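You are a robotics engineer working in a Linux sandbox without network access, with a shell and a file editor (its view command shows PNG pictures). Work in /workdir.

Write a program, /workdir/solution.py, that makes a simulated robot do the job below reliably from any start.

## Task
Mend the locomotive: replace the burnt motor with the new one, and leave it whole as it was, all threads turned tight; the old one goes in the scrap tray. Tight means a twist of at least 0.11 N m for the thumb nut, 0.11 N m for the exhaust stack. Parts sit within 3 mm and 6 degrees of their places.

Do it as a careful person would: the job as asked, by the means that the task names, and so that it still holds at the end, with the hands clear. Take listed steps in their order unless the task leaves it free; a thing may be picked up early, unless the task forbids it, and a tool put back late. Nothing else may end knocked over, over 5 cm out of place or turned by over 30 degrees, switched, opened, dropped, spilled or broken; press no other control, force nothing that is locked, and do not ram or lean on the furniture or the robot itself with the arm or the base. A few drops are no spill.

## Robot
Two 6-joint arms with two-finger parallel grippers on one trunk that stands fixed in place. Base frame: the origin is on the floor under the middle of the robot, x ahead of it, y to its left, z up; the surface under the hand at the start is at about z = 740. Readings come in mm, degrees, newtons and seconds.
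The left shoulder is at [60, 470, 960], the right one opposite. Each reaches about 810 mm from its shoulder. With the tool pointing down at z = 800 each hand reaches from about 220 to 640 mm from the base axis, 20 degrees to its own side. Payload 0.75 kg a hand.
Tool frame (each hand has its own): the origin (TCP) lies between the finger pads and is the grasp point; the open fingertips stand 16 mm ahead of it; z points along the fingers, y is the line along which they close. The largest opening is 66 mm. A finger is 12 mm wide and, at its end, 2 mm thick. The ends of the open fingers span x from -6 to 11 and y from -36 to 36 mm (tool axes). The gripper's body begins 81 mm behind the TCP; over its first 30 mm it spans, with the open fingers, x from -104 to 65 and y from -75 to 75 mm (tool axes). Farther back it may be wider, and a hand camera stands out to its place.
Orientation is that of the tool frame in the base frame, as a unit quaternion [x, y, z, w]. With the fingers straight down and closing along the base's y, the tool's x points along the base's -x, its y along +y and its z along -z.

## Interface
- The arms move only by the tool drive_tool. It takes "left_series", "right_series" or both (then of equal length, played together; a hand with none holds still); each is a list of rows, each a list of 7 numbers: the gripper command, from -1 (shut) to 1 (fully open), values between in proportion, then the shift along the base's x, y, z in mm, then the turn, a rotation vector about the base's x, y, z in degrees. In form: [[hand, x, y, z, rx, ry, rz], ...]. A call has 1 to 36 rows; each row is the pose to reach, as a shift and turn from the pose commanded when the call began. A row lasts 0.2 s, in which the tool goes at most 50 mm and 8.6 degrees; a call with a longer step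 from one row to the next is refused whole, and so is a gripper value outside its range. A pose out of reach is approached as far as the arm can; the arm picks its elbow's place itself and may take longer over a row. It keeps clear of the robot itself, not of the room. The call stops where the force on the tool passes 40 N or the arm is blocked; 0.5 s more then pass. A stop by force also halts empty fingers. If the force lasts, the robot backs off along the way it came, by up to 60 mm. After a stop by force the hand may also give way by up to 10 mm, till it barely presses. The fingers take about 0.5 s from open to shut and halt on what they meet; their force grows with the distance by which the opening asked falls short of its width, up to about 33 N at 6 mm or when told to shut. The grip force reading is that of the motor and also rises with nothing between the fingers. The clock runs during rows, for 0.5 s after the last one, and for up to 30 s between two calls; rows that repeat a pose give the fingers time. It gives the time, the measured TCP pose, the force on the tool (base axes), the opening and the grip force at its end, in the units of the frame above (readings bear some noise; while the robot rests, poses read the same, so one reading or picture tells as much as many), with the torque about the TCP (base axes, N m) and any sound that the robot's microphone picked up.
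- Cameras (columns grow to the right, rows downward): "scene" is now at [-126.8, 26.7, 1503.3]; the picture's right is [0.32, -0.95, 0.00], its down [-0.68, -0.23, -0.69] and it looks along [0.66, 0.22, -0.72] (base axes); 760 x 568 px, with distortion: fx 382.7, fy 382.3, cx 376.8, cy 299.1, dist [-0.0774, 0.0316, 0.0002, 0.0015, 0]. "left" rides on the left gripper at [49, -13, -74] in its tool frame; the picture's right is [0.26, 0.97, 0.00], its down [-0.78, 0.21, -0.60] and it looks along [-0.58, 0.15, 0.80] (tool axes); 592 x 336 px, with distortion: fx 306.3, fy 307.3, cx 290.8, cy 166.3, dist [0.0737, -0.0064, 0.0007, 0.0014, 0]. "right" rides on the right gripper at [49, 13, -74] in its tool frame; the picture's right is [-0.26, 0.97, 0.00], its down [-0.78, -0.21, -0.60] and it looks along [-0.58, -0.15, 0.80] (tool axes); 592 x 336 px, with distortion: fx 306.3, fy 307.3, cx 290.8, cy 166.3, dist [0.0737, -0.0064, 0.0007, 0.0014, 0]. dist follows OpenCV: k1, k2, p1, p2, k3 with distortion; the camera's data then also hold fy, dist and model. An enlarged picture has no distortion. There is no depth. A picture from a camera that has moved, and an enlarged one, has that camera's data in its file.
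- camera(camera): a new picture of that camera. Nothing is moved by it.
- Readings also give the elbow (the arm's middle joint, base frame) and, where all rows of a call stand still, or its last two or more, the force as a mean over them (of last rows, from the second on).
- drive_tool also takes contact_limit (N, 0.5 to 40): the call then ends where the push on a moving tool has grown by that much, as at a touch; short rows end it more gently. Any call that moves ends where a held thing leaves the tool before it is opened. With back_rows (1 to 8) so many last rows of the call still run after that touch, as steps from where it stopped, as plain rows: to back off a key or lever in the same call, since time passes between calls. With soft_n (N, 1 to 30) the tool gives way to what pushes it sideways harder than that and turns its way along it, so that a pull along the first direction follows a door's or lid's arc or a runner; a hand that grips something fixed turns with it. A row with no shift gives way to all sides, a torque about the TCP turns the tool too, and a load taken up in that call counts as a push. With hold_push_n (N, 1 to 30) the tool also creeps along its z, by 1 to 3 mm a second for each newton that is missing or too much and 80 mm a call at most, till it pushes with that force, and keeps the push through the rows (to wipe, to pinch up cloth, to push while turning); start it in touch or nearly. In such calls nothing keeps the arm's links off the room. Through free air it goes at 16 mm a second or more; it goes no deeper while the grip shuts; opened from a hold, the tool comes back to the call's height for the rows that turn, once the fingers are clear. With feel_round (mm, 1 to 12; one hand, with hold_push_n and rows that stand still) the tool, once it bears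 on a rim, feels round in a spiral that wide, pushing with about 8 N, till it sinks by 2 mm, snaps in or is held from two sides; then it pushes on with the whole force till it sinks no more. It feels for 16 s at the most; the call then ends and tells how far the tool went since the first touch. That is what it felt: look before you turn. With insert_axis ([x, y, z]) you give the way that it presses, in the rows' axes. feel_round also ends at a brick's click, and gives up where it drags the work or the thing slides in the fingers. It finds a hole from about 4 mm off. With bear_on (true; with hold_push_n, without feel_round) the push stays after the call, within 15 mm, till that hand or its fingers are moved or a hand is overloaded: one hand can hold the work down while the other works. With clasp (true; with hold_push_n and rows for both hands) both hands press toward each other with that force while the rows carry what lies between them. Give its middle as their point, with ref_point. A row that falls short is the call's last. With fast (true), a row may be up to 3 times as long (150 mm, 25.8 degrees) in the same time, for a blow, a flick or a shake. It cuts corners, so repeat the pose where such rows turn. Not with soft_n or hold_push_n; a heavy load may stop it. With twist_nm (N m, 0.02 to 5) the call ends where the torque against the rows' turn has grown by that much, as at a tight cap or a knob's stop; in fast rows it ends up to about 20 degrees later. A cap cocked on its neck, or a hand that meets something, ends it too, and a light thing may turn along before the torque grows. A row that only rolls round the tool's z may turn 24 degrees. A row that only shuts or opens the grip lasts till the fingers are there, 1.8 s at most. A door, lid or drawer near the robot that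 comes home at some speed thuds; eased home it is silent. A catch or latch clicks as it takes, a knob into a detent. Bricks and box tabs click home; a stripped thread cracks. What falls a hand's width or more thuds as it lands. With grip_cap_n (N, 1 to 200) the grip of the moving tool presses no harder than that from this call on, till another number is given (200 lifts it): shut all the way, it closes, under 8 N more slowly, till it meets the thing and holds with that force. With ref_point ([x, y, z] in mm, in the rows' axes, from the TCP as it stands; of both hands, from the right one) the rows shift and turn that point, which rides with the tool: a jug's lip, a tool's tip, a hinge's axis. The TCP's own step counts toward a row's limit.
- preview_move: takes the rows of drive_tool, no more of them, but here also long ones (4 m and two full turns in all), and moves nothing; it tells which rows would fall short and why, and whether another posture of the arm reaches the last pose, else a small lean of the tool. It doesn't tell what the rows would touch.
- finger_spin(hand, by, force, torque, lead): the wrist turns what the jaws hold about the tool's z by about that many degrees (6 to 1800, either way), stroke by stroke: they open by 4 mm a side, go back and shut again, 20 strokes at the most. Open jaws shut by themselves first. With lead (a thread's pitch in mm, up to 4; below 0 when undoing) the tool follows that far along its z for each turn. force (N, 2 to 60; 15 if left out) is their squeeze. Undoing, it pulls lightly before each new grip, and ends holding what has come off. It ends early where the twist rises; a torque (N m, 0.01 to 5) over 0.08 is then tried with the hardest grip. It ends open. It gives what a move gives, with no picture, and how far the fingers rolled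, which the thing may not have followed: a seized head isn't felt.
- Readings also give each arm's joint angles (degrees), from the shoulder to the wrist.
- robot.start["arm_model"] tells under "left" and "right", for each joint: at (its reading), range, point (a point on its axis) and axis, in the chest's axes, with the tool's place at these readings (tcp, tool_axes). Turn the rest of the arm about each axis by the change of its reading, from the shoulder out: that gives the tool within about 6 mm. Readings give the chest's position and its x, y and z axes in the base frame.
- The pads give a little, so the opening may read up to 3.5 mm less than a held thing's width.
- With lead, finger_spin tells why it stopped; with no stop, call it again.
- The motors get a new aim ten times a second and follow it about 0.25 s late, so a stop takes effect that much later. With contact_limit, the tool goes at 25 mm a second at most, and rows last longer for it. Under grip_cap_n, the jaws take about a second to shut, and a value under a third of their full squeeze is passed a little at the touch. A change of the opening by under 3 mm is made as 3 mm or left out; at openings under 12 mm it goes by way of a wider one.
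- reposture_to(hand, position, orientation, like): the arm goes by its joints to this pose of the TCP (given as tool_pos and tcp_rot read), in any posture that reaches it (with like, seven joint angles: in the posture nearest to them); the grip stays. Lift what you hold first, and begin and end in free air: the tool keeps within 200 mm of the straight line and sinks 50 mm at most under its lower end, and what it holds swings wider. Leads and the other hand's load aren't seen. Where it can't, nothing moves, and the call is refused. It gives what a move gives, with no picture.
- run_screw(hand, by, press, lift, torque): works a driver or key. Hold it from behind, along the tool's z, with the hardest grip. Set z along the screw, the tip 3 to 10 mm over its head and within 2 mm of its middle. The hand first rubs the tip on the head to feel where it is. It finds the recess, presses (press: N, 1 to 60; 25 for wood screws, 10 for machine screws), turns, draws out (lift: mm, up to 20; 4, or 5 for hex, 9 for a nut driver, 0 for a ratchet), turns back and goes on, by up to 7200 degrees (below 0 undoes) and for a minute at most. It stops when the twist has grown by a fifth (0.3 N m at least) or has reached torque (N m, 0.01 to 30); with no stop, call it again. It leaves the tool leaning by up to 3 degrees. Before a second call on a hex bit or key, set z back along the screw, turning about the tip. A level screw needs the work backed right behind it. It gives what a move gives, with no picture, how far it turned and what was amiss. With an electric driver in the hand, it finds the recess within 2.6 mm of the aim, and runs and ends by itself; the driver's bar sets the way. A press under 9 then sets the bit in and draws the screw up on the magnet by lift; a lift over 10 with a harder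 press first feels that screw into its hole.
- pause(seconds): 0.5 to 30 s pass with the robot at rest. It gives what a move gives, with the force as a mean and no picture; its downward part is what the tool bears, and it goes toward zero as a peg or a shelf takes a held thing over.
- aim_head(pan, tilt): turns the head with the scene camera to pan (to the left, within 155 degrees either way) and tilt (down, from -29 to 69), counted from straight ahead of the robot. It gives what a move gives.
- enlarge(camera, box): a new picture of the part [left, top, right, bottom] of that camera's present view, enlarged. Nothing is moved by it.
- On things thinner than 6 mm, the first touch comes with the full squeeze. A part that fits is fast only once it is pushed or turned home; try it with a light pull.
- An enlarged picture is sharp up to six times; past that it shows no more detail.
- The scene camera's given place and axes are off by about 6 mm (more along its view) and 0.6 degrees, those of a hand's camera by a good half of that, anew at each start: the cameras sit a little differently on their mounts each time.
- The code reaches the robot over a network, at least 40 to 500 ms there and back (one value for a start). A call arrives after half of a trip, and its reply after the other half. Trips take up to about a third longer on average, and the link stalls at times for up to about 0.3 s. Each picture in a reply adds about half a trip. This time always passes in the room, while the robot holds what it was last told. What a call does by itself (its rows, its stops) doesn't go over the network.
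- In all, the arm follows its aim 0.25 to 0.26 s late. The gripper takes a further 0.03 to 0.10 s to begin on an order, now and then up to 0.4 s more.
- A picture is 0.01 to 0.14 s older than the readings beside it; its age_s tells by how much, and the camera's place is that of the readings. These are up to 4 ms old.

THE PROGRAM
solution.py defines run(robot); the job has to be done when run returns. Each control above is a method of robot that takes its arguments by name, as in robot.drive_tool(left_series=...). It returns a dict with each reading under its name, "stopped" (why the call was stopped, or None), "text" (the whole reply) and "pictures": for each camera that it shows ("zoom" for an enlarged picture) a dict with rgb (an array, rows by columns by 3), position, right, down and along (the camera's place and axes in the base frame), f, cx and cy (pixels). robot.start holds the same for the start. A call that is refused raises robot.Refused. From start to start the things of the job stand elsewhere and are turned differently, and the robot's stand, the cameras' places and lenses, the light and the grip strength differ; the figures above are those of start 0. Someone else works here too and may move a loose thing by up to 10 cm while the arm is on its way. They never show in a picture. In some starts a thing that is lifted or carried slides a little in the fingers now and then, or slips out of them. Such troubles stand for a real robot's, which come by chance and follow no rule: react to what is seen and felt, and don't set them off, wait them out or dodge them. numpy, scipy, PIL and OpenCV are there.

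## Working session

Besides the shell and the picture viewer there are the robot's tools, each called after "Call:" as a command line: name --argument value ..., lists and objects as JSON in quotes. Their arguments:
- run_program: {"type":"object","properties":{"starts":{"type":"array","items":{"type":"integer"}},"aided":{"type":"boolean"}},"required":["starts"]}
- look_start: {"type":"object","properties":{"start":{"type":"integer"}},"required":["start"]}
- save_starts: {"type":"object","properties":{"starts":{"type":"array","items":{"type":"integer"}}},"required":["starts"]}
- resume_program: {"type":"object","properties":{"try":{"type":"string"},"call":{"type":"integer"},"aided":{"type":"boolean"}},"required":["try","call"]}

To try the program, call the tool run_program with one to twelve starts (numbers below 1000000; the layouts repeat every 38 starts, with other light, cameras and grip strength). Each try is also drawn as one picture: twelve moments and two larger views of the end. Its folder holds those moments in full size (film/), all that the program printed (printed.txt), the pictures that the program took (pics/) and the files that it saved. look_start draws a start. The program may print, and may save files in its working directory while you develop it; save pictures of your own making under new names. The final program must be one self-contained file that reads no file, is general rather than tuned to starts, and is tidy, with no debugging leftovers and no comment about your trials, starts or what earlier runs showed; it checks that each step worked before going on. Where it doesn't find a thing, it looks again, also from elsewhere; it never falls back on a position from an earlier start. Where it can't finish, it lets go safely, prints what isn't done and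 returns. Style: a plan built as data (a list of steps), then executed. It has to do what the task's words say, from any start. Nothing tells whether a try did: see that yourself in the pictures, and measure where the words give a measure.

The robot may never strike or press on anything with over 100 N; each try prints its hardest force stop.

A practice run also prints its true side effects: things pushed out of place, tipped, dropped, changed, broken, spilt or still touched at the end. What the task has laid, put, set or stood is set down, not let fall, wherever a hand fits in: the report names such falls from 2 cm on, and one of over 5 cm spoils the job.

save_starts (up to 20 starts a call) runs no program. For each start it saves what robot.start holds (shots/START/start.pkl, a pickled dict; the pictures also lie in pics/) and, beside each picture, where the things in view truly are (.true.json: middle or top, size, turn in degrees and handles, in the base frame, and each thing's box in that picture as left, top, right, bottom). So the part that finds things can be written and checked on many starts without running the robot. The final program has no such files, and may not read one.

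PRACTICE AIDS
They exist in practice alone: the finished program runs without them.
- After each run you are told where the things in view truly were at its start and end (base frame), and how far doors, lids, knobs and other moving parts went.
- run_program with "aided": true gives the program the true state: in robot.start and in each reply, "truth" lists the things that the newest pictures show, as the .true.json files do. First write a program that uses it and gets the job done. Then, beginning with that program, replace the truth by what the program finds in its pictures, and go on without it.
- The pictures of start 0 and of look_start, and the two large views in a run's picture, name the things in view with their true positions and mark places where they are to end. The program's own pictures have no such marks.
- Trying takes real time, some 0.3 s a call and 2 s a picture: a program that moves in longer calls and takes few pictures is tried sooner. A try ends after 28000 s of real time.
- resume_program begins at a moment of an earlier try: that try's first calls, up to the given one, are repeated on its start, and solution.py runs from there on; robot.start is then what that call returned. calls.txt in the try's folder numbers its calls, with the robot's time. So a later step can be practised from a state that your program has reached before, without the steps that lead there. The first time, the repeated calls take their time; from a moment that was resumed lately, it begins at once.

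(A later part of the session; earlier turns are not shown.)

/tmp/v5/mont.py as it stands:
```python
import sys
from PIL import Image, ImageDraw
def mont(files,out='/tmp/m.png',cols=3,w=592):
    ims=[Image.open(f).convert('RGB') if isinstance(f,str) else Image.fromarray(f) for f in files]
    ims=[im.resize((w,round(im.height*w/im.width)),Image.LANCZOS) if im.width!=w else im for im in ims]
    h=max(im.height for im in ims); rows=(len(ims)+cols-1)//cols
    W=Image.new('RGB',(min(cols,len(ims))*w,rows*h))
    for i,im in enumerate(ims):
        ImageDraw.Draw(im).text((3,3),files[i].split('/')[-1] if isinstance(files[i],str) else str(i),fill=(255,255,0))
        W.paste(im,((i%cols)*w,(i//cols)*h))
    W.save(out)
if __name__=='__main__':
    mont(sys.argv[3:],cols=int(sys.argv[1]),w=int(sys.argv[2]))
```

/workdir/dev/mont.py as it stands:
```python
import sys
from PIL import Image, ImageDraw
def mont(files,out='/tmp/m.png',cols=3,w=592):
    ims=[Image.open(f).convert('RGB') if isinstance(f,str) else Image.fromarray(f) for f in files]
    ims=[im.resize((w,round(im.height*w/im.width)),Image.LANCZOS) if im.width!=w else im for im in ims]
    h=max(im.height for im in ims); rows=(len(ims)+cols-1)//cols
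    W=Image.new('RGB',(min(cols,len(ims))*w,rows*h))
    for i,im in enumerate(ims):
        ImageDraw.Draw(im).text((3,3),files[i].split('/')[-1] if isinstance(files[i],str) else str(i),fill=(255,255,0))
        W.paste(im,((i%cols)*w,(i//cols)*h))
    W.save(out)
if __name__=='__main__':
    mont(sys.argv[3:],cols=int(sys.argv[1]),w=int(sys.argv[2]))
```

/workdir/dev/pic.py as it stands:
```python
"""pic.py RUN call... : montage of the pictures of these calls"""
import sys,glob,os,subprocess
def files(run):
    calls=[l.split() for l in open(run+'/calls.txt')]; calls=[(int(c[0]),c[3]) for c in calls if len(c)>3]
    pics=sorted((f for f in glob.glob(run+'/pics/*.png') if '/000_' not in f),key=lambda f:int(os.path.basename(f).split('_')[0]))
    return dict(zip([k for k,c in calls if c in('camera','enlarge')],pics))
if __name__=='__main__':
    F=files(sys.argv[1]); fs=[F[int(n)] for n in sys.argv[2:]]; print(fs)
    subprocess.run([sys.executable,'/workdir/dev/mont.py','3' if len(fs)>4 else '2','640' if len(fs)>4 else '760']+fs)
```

Call:
run_program --starts '[20,21,22,23,24,25,26,27,28,29]'

```text
start 20: the program ran to its end; ended at 2257 s after 1675 calls; force stops 1, the hardest at 44 N; side effects: none; picture: runs/054_start20/film.png
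truly, at the start (base frame, mm): new motor middle [433.0, 200.0, 774.0], turned -167.0 degrees; engine bonnet middle [485.0, -73.0, 825.0], turned -90.0 degrees; locomotive cab middle [485.0, 23.0, 846.0], turned -90.0 degrees; exhaust stack middle [485.0, -131.0, 872.0], turned -90.0 degrees; scrap tray top [535.0, -335.0, 756.0], turned 90.0 degrees; locomotive chassis middle [485.0, -45.0, 814.0], turned -90.0 degrees; locomotive project board middle [450.0, -45.0, 760.0], turned -90.0 degrees
truly, at the end (base frame, mm): engine bonnet middle [485.0, -72.0, 825.0], turned -90.0 degrees; locomotive cab middle [486.0, 23.0, 846.0], turned -90.0 degrees; exhaust stack middle [485.0, -130.0, 872.0], turned -104.0 degrees; burnt motor middle [534.0, -332.0, 778.0], turned 91.0 degrees; scrap tray top [535.0, -335.0, 756.0], turned 90.0 degrees; duster middle [580.0, 513.0, 757.0], its own corners [[600.0, 525.0, 741.0], [648.0, 583.0, 741.0], [575.0, 565.0, 743.0], [554.0, 411.0, 742.0]], 33% lying open; scrap tray middle [535.0, -335.0, 763.0], turned -90.0 degrees; green t-shirt middle [652.0, -646.0, 776.0], its own corners (two of the hem, then the upper outer ends) [[731.0, -650.0, 743.0], [656.0, -669.0, 741.0], [633.0, -547.0, 741.0], [711.0, -717.0, 743.0]], the middle of its top edge [558.0, -593.0, 742.0], 17% lying open
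Trouble with the rear nut: the right camera does not find the locomotive.
Trouble with the ballast: the ballast is not where it was.
Trouble with the ballast: the ballast is not where it was.
Trouble with the ballast: stopped in row 1 (right hand): the force on the tool passed its limit at 44 N (the readings are from after the stop); the commanded pose is now the measured one.
Trouble with the ballast: the ballast does not lie right for any hand.
Trouble with the front nut: the right camera does not find the locomotive.
The front nut took a twist of 0.31 N m.
The rear nut took a twist of 0.22 N m.
The stack took a twist of 0.24 N m.
The motor is replaced and the locomotive is whole again.

start 21: the program ran to its end; ended at 1707 s after 1194 calls; force stops 0; side effects: none; picture: runs/054_start21/film.png
truly, at the start (base frame, mm): new motor middle [443.0, 224.0, 774.0], turned 134.0 degrees; engine bonnet middle [385.0, -73.0, 825.0], turned -90.0 degrees; locomotive cab middle [385.0, 23.0, 846.0], turned -90.0 degrees; exhaust stack middle [385.0, -131.0, 872.0], turned -90.0 degrees; scrap tray top [435.0, -335.0, 756.0], turned 90.0 degrees; locomotive chassis middle [385.0, -45.0, 814.0], turned -90.0 degrees; locomotive project board middle [350.0, -45.0, 760.0], turned -90.0 degrees; locomotive leaflet middle [651.0, -46.0, 873.0], turned -87.0 degrees; scrap tray middle [435.0, -335.0, 763.0], turned -90.0 degrees
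truly, at the end (base frame, mm): engine bonnet middle [386.0, -72.0, 825.0], turned -90.0 degrees; locomotive cab middle [386.0, 23.0, 846.0], turned -90.0 degrees; exhaust stack middle [385.0, -131.0, 872.0], turned 150.0 degrees; burnt motor middle [431.0, -335.0, 778.0], turned -150.0 degrees; scrap tray top [435.0, -335.0, 756.0], turned 90.0 degrees; duster middle [480.0, 513.0, 757.0], its own corners [[500.0, 525.0, 741.0], [548.0, 583.0, 741.0], [475.0, 565.0, 743.0], [454.0, 410.0, 742.0]], 33% lying open; scrap tray middle [435.0, -335.0, 763.0], turned -90.0 degrees; green t-shirt middle [551.0, -647.0, 776.0], its own corners (two of the hem, then the upper outer ends) [[631.0, -650.0, 743.0], [556.0, -669.0, 741.0], [533.0, -547.0, 741.0], [611.0, -718.0, 743.0]], the middle of its top edge [458.0, -593.0, 742.0], 17% lying open
The front nut took a twist of 0.24 N m.
The rear nut took a twist of 0.23 N m.
The stack took a twist of 0.17 N m.
The motor is replaced and the locomotive is whole again.

start 22: the program ran to its end; ended at 1240 s after 699 calls; force stops 0; side effects: none; picture: runs/054_start22/film.png
truly, at the start (base frame, mm): new motor middle [422.0, 280.0, 774.0], turned -14.0 degrees; engine bonnet middle [385.0, 27.0, 825.0], turned -90.0 degrees; locomotive cab middle [385.0, 123.0, 846.0], turned -90.0 degrees; exhaust stack middle [385.0, -31.0, 872.0], turned -90.0 degrees; scrap tray top [435.0, -235.0, 756.0], turned 90.0 degrees; locomotive chassis middle [385.0, 55.0, 814.0], turned -90.0 degrees; locomotive project board middle [350.0, 55.0, 760.0], turned -90.0 degrees; scrap tray middle [435.0, -235.0, 763.0], turned -90.0 degrees; locomotive leaflet middle [623.0, 60.0, 873.0], turned -89.0 degrees
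truly, at the end (base frame, mm): new motor middle [382.0, 782.0, 752.0], turned 85.0 degrees; ballast weight middle [435.0, 382.0, 757.0], turned -90.0 degrees; engine bonnet middle [293.0, -48.0, 783.0], turned -90.0 degrees; locomotive cab middle [277.0, 151.0, 804.0], turned -90.0 degrees; thumb nut middle [289.0, 248.0, 758.0], turned 75.0 degrees; thumb nut middle [290.0, 84.0, 758.0], turned -172.0 degrees; exhaust stack middle [291.0, -151.0, 768.0], turned -150.0 degrees; burnt motor middle [435.0, -235.0, 778.0], turned 91.0 degrees; scrap tray top [435.0, -235.0, 756.0], turned 90.0 degrees; duster middle [480.0, 613.0, 757.0], its own corners [[500.0, 625.0, 741.0], [548.0, 683.0, 741.0], [477.0, 665.0, 741.0], [454.0, 510.0, 742.0]], 33% lying open; green t-shirt middle [551.0, -547.0, 776.0], its own corners (two of the hem, then the upper outer ends) [[631.0, -550.0, 743.0], [556.0, -569.0, 741.0], [533.0, -447.0, 741.0], [611.0, -618.0, 743.0]], the middle of its top edge [458.0, -493.0, 742.0], 17% lying open; scrap tray middle [435.0, -235.0, 763.0], turned -90.0 degrees
Trouble with the new motor: the new motor is not where it was.
Trouble with the new motor: a pose is out of reach.
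Trouble with the new motor: the new motor is not where it was.
Trouble with the new motor: the new motor is not to be found.
Trouble with the new motor: the new motor is not to be found.
Not done: put on: new motor; put on: ballast; screw on: front nut; screw on: rear nut; put on: bonnet; screw on: stack; put on: cab

start 23: the program ran to its end; ended at 1131 s after 661 calls; force stops 0; side effects: none; picture: runs/054_start23/film.png
truly, at the start (base frame, mm): new motor middle [482.0, 156.0, 764.0], turned -2.0 degrees; engine bonnet middle [435.0, -123.0, 825.0], turned -90.0 degrees; locomotive cab middle [435.0, -27.0, 846.0], turned -90.0 degrees; exhaust stack middle [435.0, -181.0, 872.0], turned -90.0 degrees; scrap tray top [485.0, -385.0, 756.0], turned 90.0 degrees; locomotive chassis middle [435.0, -95.0, 814.0], turned -90.0 degrees; locomotive project board middle [400.0, -95.0, 760.0], turned -90.0 degrees; scrap tray middle [485.0, -385.0, 763.0], turned -90.0 degrees; locomotive leaflet middle [680.0, -77.0, 873.0], turned -92.0 degrees
truly, at the end (base frame, mm): new motor middle [434.0, 151.0, 764.0], turned -156.0 degrees; ballast weight middle [525.0, -123.0, 757.0], turned -90.0 degrees; engine bonnet middle [284.0, -51.0, 783.0], turned -90.0 degrees; locomotive cab middle [300.0, -344.0, 804.0], turned -90.0 degrees; thumb nut middle [341.0, -215.0, 758.0], turned 103.0 degrees; thumb nut middle [430.0, -274.0, 758.0], turned -99.0 degrees; exhaust stack middle [294.0, -186.0, 768.0], turned -31.0 degrees; burnt motor middle [487.0, -382.0, 778.0], turned -150.0 degrees; scrap tray top [485.0, -385.0, 756.0], turned 90.0 degrees; locomotive chassis middle [434.0, -96.0, 814.0], turned -90.0 degrees; locomotive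 project board middle [400.0, -95.0, 760.0], turned -90.0 degrees; duster middle [530.0, 463.0, 757.0], its own corners [[550.0, 475.0, 741.0], [598.0, 533.0, 741.0], [525.0, 515.0, 743.0], [504.0, 360.0, 742.0]], 33% lying open; locomotive leaflet middle [680.0, -77.0, 873.0], turned -92.0 degrees; scrap tray middle [485.0, -385.0, 763.0], turned -90.0 degrees; green t-shirt middle [601.0, -697.0, 776.0], its own corners (two of the hem, then the upper outer ends) [[681.0, -700.0, 743.0], [606.0, -719.0, 741.0], [583.0, -597.0, 741.0], [661.0, -768.0, 743.0]], the middle of its top edge [508.0, -643.0, 742.0], 17% lying open
Trouble with the new motor: stopped in row 2 (left hand): the held thing left the tool; the commanded pose is now the measured one.
Trouble with the new motor: a pose is past a joint's limit.
Trouble with the new motor: a pose is past a joint's limit.
Trouble with the new motor: a pose is past a joint's limit.
Trouble with the new motor: a pose is past a joint's limit.
Trouble in letting go: a pose is past a joint's limit.
Trouble in letting go: a pose is past a joint's limit.
Not done: put on: new motor; put on: ballast; screw on: front nut; screw on: rear nut; put on: bonnet; screw on: stack; put on: cab

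start 24: the program ran to its end; ended at 1688 s after 1228 calls; force stops 0; side effects: none; picture: runs/054_start24/film.png
truly, at the start (base frame, mm): new motor middle [362.0, 291.0, 774.0], turned -19.0 degrees; engine bonnet middle [435.0, 77.0, 825.0], turned -90.0 degrees; locomotive cab middle [435.0, 173.0, 846.0], turned -90.0 degrees; exhaust stack middle [435.0, 19.0, 872.0], turned -90.0 degrees; scrap tray top [485.0, -185.0, 756.0], turned 90.0 degrees; scrap tray middle [485.0, -185.0, 763.0], turned -90.0 degrees; locomotive chassis middle [435.0, 105.0, 814.0], turned -90.0 degrees; locomotive project board middle [400.0, 105.0, 760.0], turned -90.0 degrees
truly, at the end (base frame, mm): engine bonnet middle [435.0, 76.0, 825.0], turned -90.0 degrees; locomotive cab middle [436.0, 172.0, 846.0], turned -90.0 degrees; exhaust stack middle [435.0, 18.0, 872.0], turned 33.0 degrees; burnt motor middle [482.0, -186.0, 778.0], turned -150.0 degrees; scrap tray top [485.0, -185.0, 756.0], turned 90.0 degrees; green t-shirt middle [601.0, -497.0, 776.0], its own corners (two of the hem, then the upper outer ends) [[681.0, -500.0, 743.0], [606.0, -519.0, 741.0], [583.0, -397.0, 741.0], [661.0, -568.0, 743.0]], the middle of its top edge [508.0, -443.0, 742.0], 17% lying open; duster middle [530.0, 663.0, 757.0], its own corners [[550.0, 675.0, 741.0], [598.0, 733.0, 741.0], [525.0, 715.0, 743.0], [504.0, 560.0, 742.0]], 33% lying open
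The front nut took a twist of 0.29 N m.
The rear nut took a twist of 0.27 N m.
The stack took a twist of 0.24 N m.
The motor is replaced and the locomotive is whole again.

start 25: the program ran to its end; ended at 1601 s after 1246 calls; force stops 0; side effects: none; picture: runs/054_start25/film.png
truly, at the start (base frame, mm): new motor middle [359.0, 181.0, 774.0], turned 10.0 degrees; engine bonnet middle [435.0, -23.0, 825.0], turned -90.0 degrees; locomotive cab middle [435.0, 73.0, 846.0], turned -90.0 degrees; exhaust stack middle [435.0, -81.0, 872.0], turned -90.0 degrees; scrap tray top [485.0, -285.0, 756.0], turned 90.0 degrees; locomotive chassis middle [435.0, 5.0, 814.0], turned -90.0 degrees; locomotive project board middle [400.0, 5.0, 760.0], turned -90.0 degrees; scrap tray middle [485.0, -285.0, 763.0], turned -90.0 degrees; locomotive leaflet middle [682.0, 17.0, 873.0], turned -91.0 degrees
truly, at the end (base frame, mm): engine bonnet middle [436.0, -23.0, 825.0], turned -90.0 degrees; locomotive cab middle [436.0, 73.0, 846.0], turned -90.0 degrees; exhaust stack middle [435.0, -80.0, 872.0], turned 129.0 degrees; burnt motor middle [481.0, -285.0, 778.0], turned 91.0 degrees; scrap tray top [485.0, -285.0, 756.0], turned 90.0 degrees; duster middle [530.0, 563.0, 757.0], its own corners [[550.0, 575.0, 741.0], [598.0, 633.0, 741.0], [525.0, 615.0, 743.0], [504.0, 460.0, 742.0]], 33% lying open; green t-shirt middle [601.0, -597.0, 776.0], its own corners (two of the hem, then the upper outer ends) [[681.0, -600.0, 743.0], [606.0, -619.0, 741.0], [583.0, -497.0, 741.0], [661.0, -668.0, 743.0]], the middle of its top edge [508.0, -543.0, 742.0], 17% lying open; scrap tray middle [485.0, -285.0, 763.0], turned -90.0 degrees
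The front nut took a twist of 0.26 N m.
The rear nut took a twist of 0.27 N m.
The stack took a twist of 0.21 N m.
The motor is replaced and the locomotive is whole again.

start 26: the program ran to its end; ended at 373 s after 265 calls; force stops 0; side effects: none; picture: runs/054_start26/film.png
truly, at the start (base frame, mm): new motor middle [442.0, 353.0, 774.0], turned 49.0 degrees; engine bonnet middle [385.0, 77.0, 825.0], turned -90.0 degrees; locomotive cab middle [385.0, 173.0, 846.0], turned -90.0 degrees; exhaust stack middle [385.0, 19.0, 872.0], turned -90.0 degrees; scrap tray top [435.0, -185.0, 756.0], turned 90.0 degrees; locomotive chassis middle [385.0, 105.0, 814.0], turned -90.0 degrees; scrap tray middle [435.0, -185.0, 763.0], turned -90.0 degrees; locomotive project board middle [350.0, 105.0, 760.0], turned -90.0 degrees; locomotive leaflet middle [668.0, 101.0, 873.0], turned -90.0 degrees
truly, at the end (base frame, mm): new motor middle [442.0, 353.0, 774.0], turned 49.0 degrees; ballast weight middle [385.0, 90.0, 829.0], turned -90.0 degrees; engine bonnet middle [289.0, 116.0, 783.0], turned -89.0 degrees; locomotive cab middle [277.0, 387.0, 804.0], turned -91.0 degrees; thumb nut middle [385.0, 122.0, 840.0], turned -90.0 degrees; thumb nut middle [385.0, 58.0, 840.0], turned -90.0 degrees; exhaust stack middle [244.0, 16.0, 768.0], turned 161.0 degrees; burnt motor middle [385.0, 90.0, 801.0], turned -90.0 degrees; scrap tray top [435.0, -185.0, 756.0], turned 90.0 degrees; green t-shirt middle [551.0, -497.0, 776.0], its own corners (two of the hem, then the upper outer ends) [[631.0, -500.0, 743.0], [556.0, -519.0, 741.0], [533.0, -397.0, 741.0], [611.0, -568.0, 743.0]], the middle of its top edge [458.0, -443.0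, 742.0], 17% lying open; duster middle [480.0, 663.0, 757.0], its own corners [[500.0, 675.0, 741.0], [548.0, 733.0, 741.0], [475.0, 715.0, 743.0], [454.0, 560.0, 742.0]], 33% lying open; scrap tray middle [435.0, -185.0, 763.0], turned -90.0 degrees
Trouble with the bonnet: the bonnet does not come down.
Trouble with the bonnet: the bonnet does not come down.
Trouble with the bonnet: the bonnet does not come down.
Trouble with the bonnet: the bonnet does not come down.
Trouble with the bonnet: the bonnet does not come down.
Trouble in letting go: the bonnet does not come down.
Not done: set aside: bonnet; set aside: rear nut; set aside: front nut; set aside: ballast; scrap: burnt motor; put on: new motor; put on: ballast; screw on: front nut; screw on: rear nut; put on: bonnet; screw on: stack; put on: cab

start 27: the program ran to its end; ended at 1826 s after 1279 calls; force stops 0; side effects: none; picture: runs/054_start27/film.png
truly, at the start (base frame, mm): new motor middle [475.0, 203.0, 774.0], turned 163.0 degrees; engine bonnet middle [385.0, -73.0, 825.0], turned -90.0 degrees; locomotive cab middle [385.0, 23.0, 846.0], turned -90.0 degrees; exhaust stack middle [385.0, -131.0, 872.0], turned -90.0 degrees; scrap tray top [435.0, -335.0, 756.0], turned 90.0 degrees; locomotive chassis middle [385.0, -45.0, 814.0], turned -90.0 degrees; scrap tray middle [435.0, -335.0, 763.0], turned -90.0 degrees; locomotive project board middle [350.0, -45.0, 760.0], turned -90.0 degrees; locomotive leaflet middle [664.0, -69.0, 873.0], turned -90.0 degrees
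truly, at the end (base frame, mm): engine bonnet middle [386.0, -72.0, 825.0], turned -90.0 degrees; locomotive cab middle [386.0, 23.0, 846.0], turned -90.0 degrees; exhaust stack middle [385.0, -130.0, 872.0], turned 97.0 degrees; burnt motor middle [428.0, -336.0, 778.0], turned -150.0 degrees; scrap tray top [435.0, -335.0, 756.0], turned 90.0 degrees; duster middle [480.0, 513.0, 757.0], its own corners [[500.0, 525.0, 741.0], [548.0, 583.0, 741.0], [475.0, 565.0, 743.0], [454.0, 410.0, 742.0]], 33% lying open; scrap tray middle [435.0, -335.0, 763.0], turned -90.0 degrees; green t-shirt middle [551.0, -647.0, 776.0], its own corners (two of the hem, then the upper outer ends) [[631.0, -650.0, 743.0], [556.0, -669.0, 741.0], [533.0, -547.0, 741.0], [611.0, -718.0, 743.0]], the middle of its top edge [458.0, -593.0, 742.0], 17% lying open
The front nut took a twist of 0.25 N m.
The rear nut took a twist of 0.21 N m.
The stack took a twist of 0.23 N m.
The motor is replaced and the locomotive is whole again.

start 28: the program ran to its end; ended at 1876 s after 1247 calls; force stops 0; side effects: none; picture: runs/054_start28/film.png
truly, at the start (base frame, mm): new motor middle [368.0, 293.0, 774.0], turned 10.0 degrees; engine bonnet middle [385.0, 27.0, 825.0], turned -90.0 degrees; locomotive cab middle [385.0, 123.0, 846.0], turned -90.0 degrees; exhaust stack middle [385.0, -31.0, 872.0], turned -90.0 degrees; scrap tray top [435.0, -235.0, 756.0], turned 90.0 degrees; locomotive chassis middle [385.0, 55.0, 814.0], turned -90.0 degrees; locomotive project board middle [350.0, 55.0, 760.0], turned -90.0 degrees; scrap tray middle [435.0, -235.0, 763.0], turned -90.0 degrees; locomotive leaflet middle [642.0, 44.0, 873.0], turned -85.0 degrees
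truly, at the end (base frame, mm): engine bonnet middle [386.0, 27.0, 825.0], turned -90.0 degrees; locomotive cab middle [386.0, 123.0, 846.0], turned -90.0 degrees; exhaust stack middle [386.0, -31.0, 872.0], turned -12.0 degrees; burnt motor middle [436.0, -231.0, 778.0], turned 90.0 degrees; scrap tray top [435.0, -235.0, 756.0], turned 90.0 degrees; duster middle [480.0, 613.0, 757.0], its own corners [[500.0, 625.0, 741.0], [548.0, 683.0, 741.0], [475.0, 665.0, 743.0], [454.0, 510.0, 742.0]], 33% lying open; green t-shirt middle [551.0, -547.0, 776.0], its own corners (two of the hem, then the upper outer ends) [[631.0, -550.0, 743.0], [556.0, -569.0, 741.0], [533.0, -447.0, 741.0], [611.0, -618.0, 743.0]], the middle of its top edge [458.0, -493.0, 742.0], 17% lying open; scrap tray middle [435.0, -235.0, 763.0], turned -90.0 degrees
The front nut took a twist of 0.28 N m.
The rear nut took a twist of 0.37 N m.
The stack took a twist of 0.26 N m.
The motor is replaced and the locomotive is whole again.

start 29: the program ran to its end; ended at 933 s after 637 calls; force stops 0; side effects: none; picture: runs/054_start29/film.png
truly, at the start (base frame, mm): new motor middle [471.0, 348.0, 774.0], turned -18.0 degrees; engine bonnet middle [485.0, 77.0, 825.0], turned -90.0 degrees; locomotive cab middle [485.0, 173.0, 846.0], turned -90.0 degrees; exhaust stack middle [485.0, 19.0, 872.0], turned -90.0 degrees; scrap tray top [535.0, -185.0, 756.0], turned 90.0 degrees; locomotive chassis middle [485.0, 105.0, 814.0], turned -90.0 degrees; locomotive project board middle [450.0, 105.0, 760.0], turned -90.0 degrees; scrap tray middle [535.0, -185.0, 763.0], turned -90.0 degrees
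truly, at the end (base frame, mm): new motor middle [471.0, 348.0, 774.0], turned -18.0 degrees; ballast weight middle [563.0, 386.0, 757.0], turned -89.0 degrees; engine bonnet middle [336.0, 148.0, 783.0], turned -89.0 degrees; locomotive cab middle [349.0, 322.0, 804.0], turned -90.0 degrees; thumb nut middle [424.0, 463.0, 758.0], turned 79.0 degrees; thumb nut middle [316.0, -59.0, 758.0], turned -173.0 degrees; exhaust stack middle [348.0, 12.0, 768.0], turned -61.0 degrees; burnt motor middle [392.0, -96.0, 774.0], turned -29.0 degrees; scrap tray top [535.0, -185.0, 756.0], turned 90.0 degrees; duster middle [580.0, 663.0, 757.0], its own corners [[600.0, 675.0, 741.0], [648.0, 733.0, 741.0], [575.0, 715.0, 743.0], [554.0, 560.0, 742.0]], 33% lying open; green t-shirt middle [651.0, -497.0, 776.0], its own corners (two of the hem, then the upper outer ends) [[731.0, -500.0, 743.0], [656.0, -519.0, 741.0], [633.0, -397.0, 741.0], [711.0, -568.0, 743.0]], the middle of its top edge [558.0, -443.0, 742.0], 17% lying open
Trouble with the stack: stopped in row 6 (left hand): the held thing left the tool; the commanded pose is now the measured one.
Trouble with the burnt motor: the burnt motor is not where it was.
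Trouble with the burnt motor: the burnt motor is not where it was.
Trouble with the burnt motor: the burnt motor is not where it was.
Trouble with the burnt motor: the burnt motor is not where it was.
Trouble with the burnt motor: the burnt motor is not where it was.
Not done: scrap: burnt motor; put on: new motor; put on: ballast; screw on: front nut; screw on: rear nut; put on: bonnet; screw on: stack; put on: cab
```

```bash
cd /workdir; ls runs/054_start26 runs/054_start26/film; ls runs/054_start26/pics/*.png | wc -l; ls runs/054_start26/pics/ | grep png | tail -22 | tr '\n' ' '; tail -75 runs/054_start26/calls.txt | tr '\n' ';'
```

```text
runs/054_start26:
calls.txt
film
film.png
pics
printed.txt
solution.py

runs/054_start26/film:
00_0s.png
01_23s.png
02_50s.png
03_67s.png
04_88s.png
05_114s.png
06_146s.png
07_171s.png
08_219s.png
09_257s.png
10_318s.png
11_373s.png
43
076_zoom.png 077_zoom.png 078_zoom.png 083_left.png 102_left.png 123_left.png 142_left.png 161_left.png 185_left.png 202_left.png 217_left.png 226_left.png 236_zoom.png 237_zoom.png 238_zoom.png 242_left.png 260_left.png 267_left.png 273_left.png 280_left.png 286_left.png 293_left.png 191 261.8 s drive_tool;192 269.8 s drive_tool;193 271.1 s drive_tool;194 272.5 s drive_tool;195 272.6 s camera;196 274.2 s drive_tool;197 276.0 s drive_tool;198 276.8 s reposture_to;199 277.8 s drive_tool;200 279.4 s drive_tool;201 281.0 s drive_tool;202 286.7 s drive_tool;203 287.5 s reposture_to;204 287.6 s enlarge;205 287.7 s enlarge;206 287.9 s enlarge;207 291.3 s drive_tool;208 294.8 s drive_tool;209 295.8 s drive_tool;210 295.9 s camera;211 297.4 s drive_tool;212 298.2 s drive_tool;213 299.2 s drive_tool;214 300.4 s drive_tool;215 301.4 s drive_tool;216 302.4 s drive_tool;217 303.6 s drive_tool;218 304.8 s drive_tool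;219 306.1 s drive_tool;220 307.6 s drive_tool;221 308.8 s drive_tool;222 310.2 s drive_tool;223 311.4 s drive_tool;224 313.9 s drive_tool;225 315.5 s drive_tool;226 316.7 s drive_tool;227 316.8 s camera;228 318.4 s drive_tool;229 320.2 s drive_tool;230 323.3 s drive_tool;231 324.2 s drive_tool;232 325.4 s drive_tool;233 325.5 s camera;234 327.1 s drive_tool;235 328.9 s drive_tool;236 331.9 s drive_tool;237 332.8 s drive_tool;238 334.0 s drive_tool;239 334.1 s camera;240 335.6 s drive_tool;241 337.4 s drive_tool;242 340.4 s drive_tool;243 341.3 s drive_tool;244 342.5 s drive_tool;245 342.6 s camera;246 344.4 s drive_tool;247 346.2 s drive_tool;248 349.3 s drive_tool;249 350.2 s drive_tool;250 351.4 s drive_tool;251 351.5 s camera;252 353.1 s drive_tool;253 354.8 s drive_tool;254 357.9 s drive_tool;255 358.8 s drive_tool;256 360.0 s drive_tool;257 360.1 s camera;258 361.7 s drive_tool;259 363.5 s drive_tool;260 364.7 s drive_tool;261 365.5 s drive_tool;262 367.1 s drive_tool;263 368.2 s drive_tool;264 371.7 s drive_tool;265 372.5 s reposture_to;
```

View /workdir/runs/054_start26/film.png

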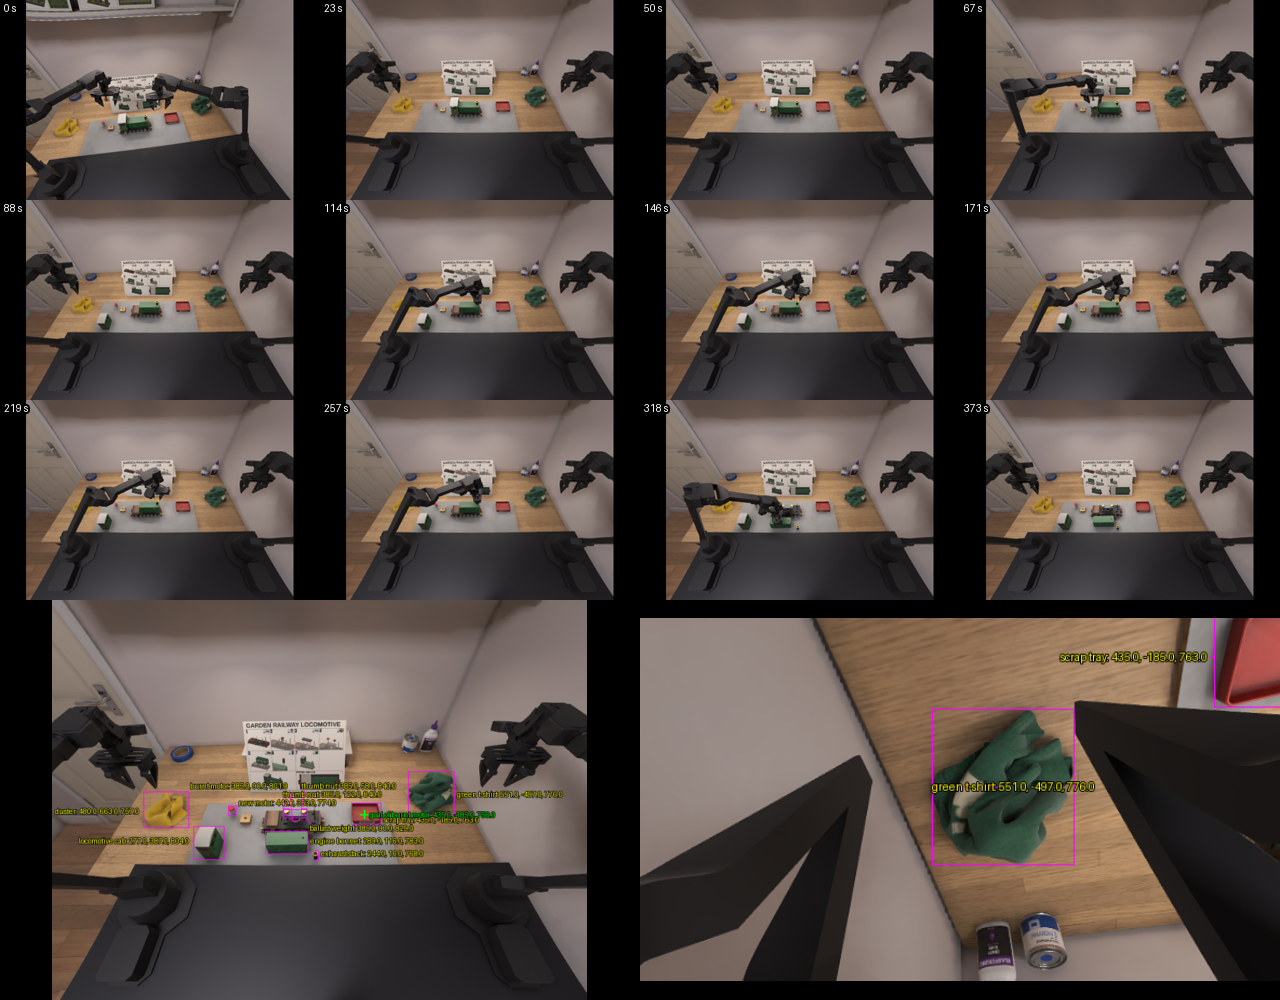

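```bash
cd /workdir/dev && python pic.py ../runs/054_start26 206 210 227 233 251 257 && cp /tmp/m.png /tmp/m1.png; awk '$4=="camera"||$4=="enlarge"{printf "%s:%s ",$1,substr($4,1,1)}' ../runs/054_start29/calls.txt | tail -c 500; echo; awk '$4=="camera"||$4=="enlarge"{printf "%s:%s ",$1,substr($4,1,1)}' ../runs/054_start22/calls.txt | tail -c 500; echo; awk '$4=="camera"||$4=="enlarge"{printf "%s:%s ",$1,substr($4,1,1)}' ../runs/054_start23/calls.txt | tail -c 300
```

```text
['../runs/054_start26/pics/238_zoom.png', '../runs/054_start26/pics/242_left.png', '../runs/054_start26/pics/260_left.png', '../runs/054_start26/pics/267_left.png', '../runs/054_start26/pics/286_left.png', '../runs/054_start26/pics/293_left.png']
c 27:c 29:c 32:e 33:e 34:e 36:c 50:c 59:e 60:e 61:e 65:c 84:c 103:c 119:c 134:c 152:c 167:e 168:e 169:e 172:c 187:c 194:c 203:e 204:e 205:e 209:c 211:c 227:c 236:e 237:e 238:e 242:c 255:c 270:c 288:c 304:c 317:c 332:c 350:c 362:c 369:c 378:e 379:e 380:e 383:c 399:c 414:c 428:c 442:c 457:c 470:c 484:c 496:c 503:c 512:e 513:e 514:e 518:c 520:c 542:c 551:e 552:e 553:e 557:c 573:c 582:e 583:e 584:e 588:c 594:e 595:e 596:e 599:c 605:e 606:e 607:e 610:c 616:e 617:e 618:e 621:c 627:e 628:e 629:e 632:c 
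c 182:c 191:e 192:e 193:e 196:c 212:c 221:e 222:e 223:e 227:c 242:c 259:c 273:c 286:c 299:c 313:c 326:c 335:c 342:c 351:e 352:e 353:e 356:c 371:c 384:c 398:c 413:c 428:c 441:c 456:c 466:c 473:c 482:e 483:e 484:e 488:c 506:c 515:e 516:e 517:e 520:c 537:c 546:e 547:e 548:e 549:e 553:c 559:e 560:e 561:e 565:c 583:c 592:e 593:e 594:e 598:c 614:c 627:e 628:e 629:e 632:c 638:e 639:e 640:e 643:c 646:c 649:c 652:c 657:c 660:c 663:c 666:c 669:e 670:e 671:e 674:c 677:c 680:c 683:c 688:c 691:c 694:c 697:c 
326:c 335:c 342:c 351:e 352:e 353:e 356:c 369:c 382:c 397:c 410:c 425:c 438:c 451:c 460:c 469:c 478:e 479:e 480:e 484:c 496:c 505:e 506:e 507:e 511:c 526:c 535:e 536:e 537:e 538:e 542:c 544:c 546:c 560:c 571:e 572:e 573:e 576:c 578:c 580:c 597:c 606:e 607:e 608:e 611:c 627:c 636:e 637:e 638:e 641:c 
```

View /tmp/m1.png

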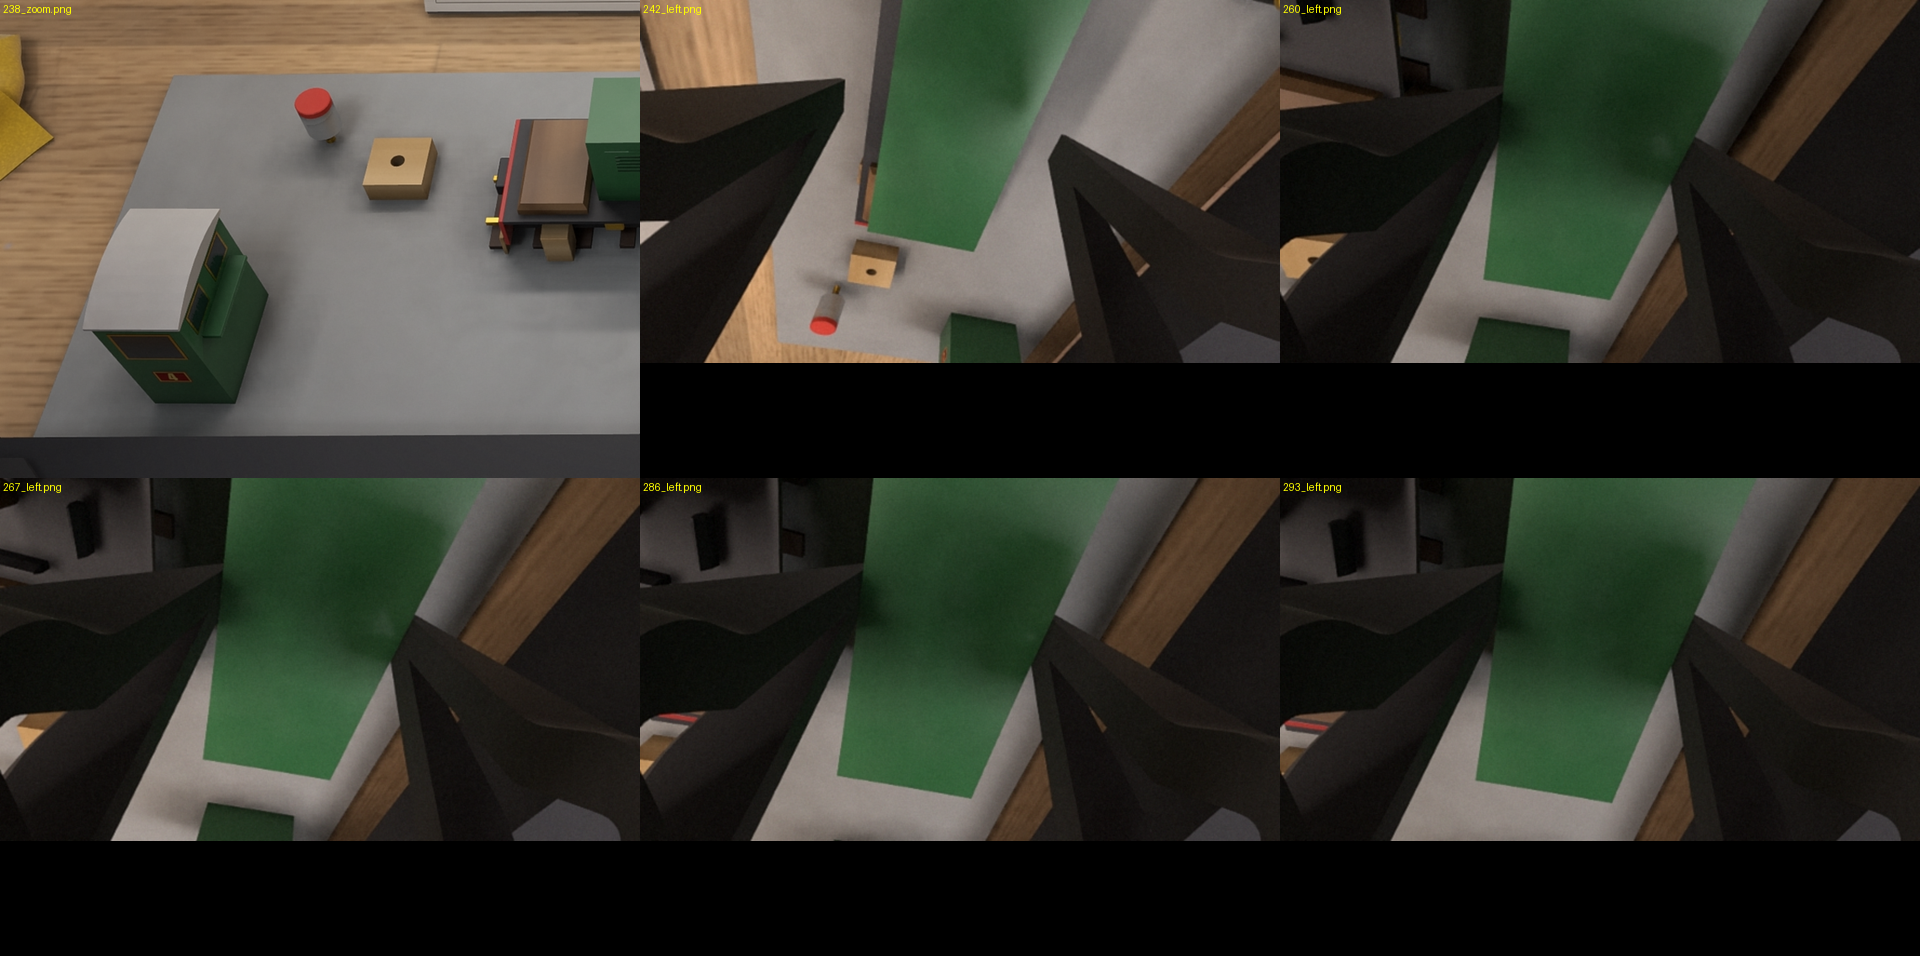

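```bash
cd /workdir; ls; ls dev; wc -l dev/vis.py dev/parts.py dev/arm.py dev/world.py dev/job.py; cat dev/sol_harness.py
```

```text
dev
pics
runs
shots
solution.py
start0
__pycache__
arm.py
arm_old.py
arm_v1.py
arm_v2.py
arm_v3.py
arm_v4.py
arm_v5.py
arm_v6.py
arm_v7.py
ba.py
build.py
crop.py
dbg.py
drops.py
ex.py
fing_ba.py
harness.py
in_ba.py
job.py
job_v1.py
job_v2.py
job_v3.py
job_v4.py
job_v5.py
job_v6.py
job_v7.py
kin.py
lib0.py
loco_ba.py
model.py
model2.py
mont.py
off.py
par.pkl
par2.pkl
parts.py
parts_v4.py
parts_v5.py
parts_v6.py
parts_v7.py
pic.py
resid.py
shots.py
sol_harness.py
solution_v7.py
t_find.py
t_moved.py
t_plan.py
t_search.py
t_stud.py
t_tumble.py
trace.py
trace2.py
vis.py
vis_v5.py
vis_v6.py
vis_v7.py
world.py
world_v1.py
world_v2.py
world_v3.py
world_v4.py
world_v5.py
world_v6.py
world_v7.py
  313 dev/vis.py
  152 dev/parts.py
  314 dev/arm.py
  375 dev/world.py
  612 dev/job.py
 1766 total
import sys; sys.path.insert(0,'/workdir/dev')
from harness import *
@guarded
def run(robot):
    J.ATTEMPTS=4
    R,M=begin(robot); steps(0,15)
```

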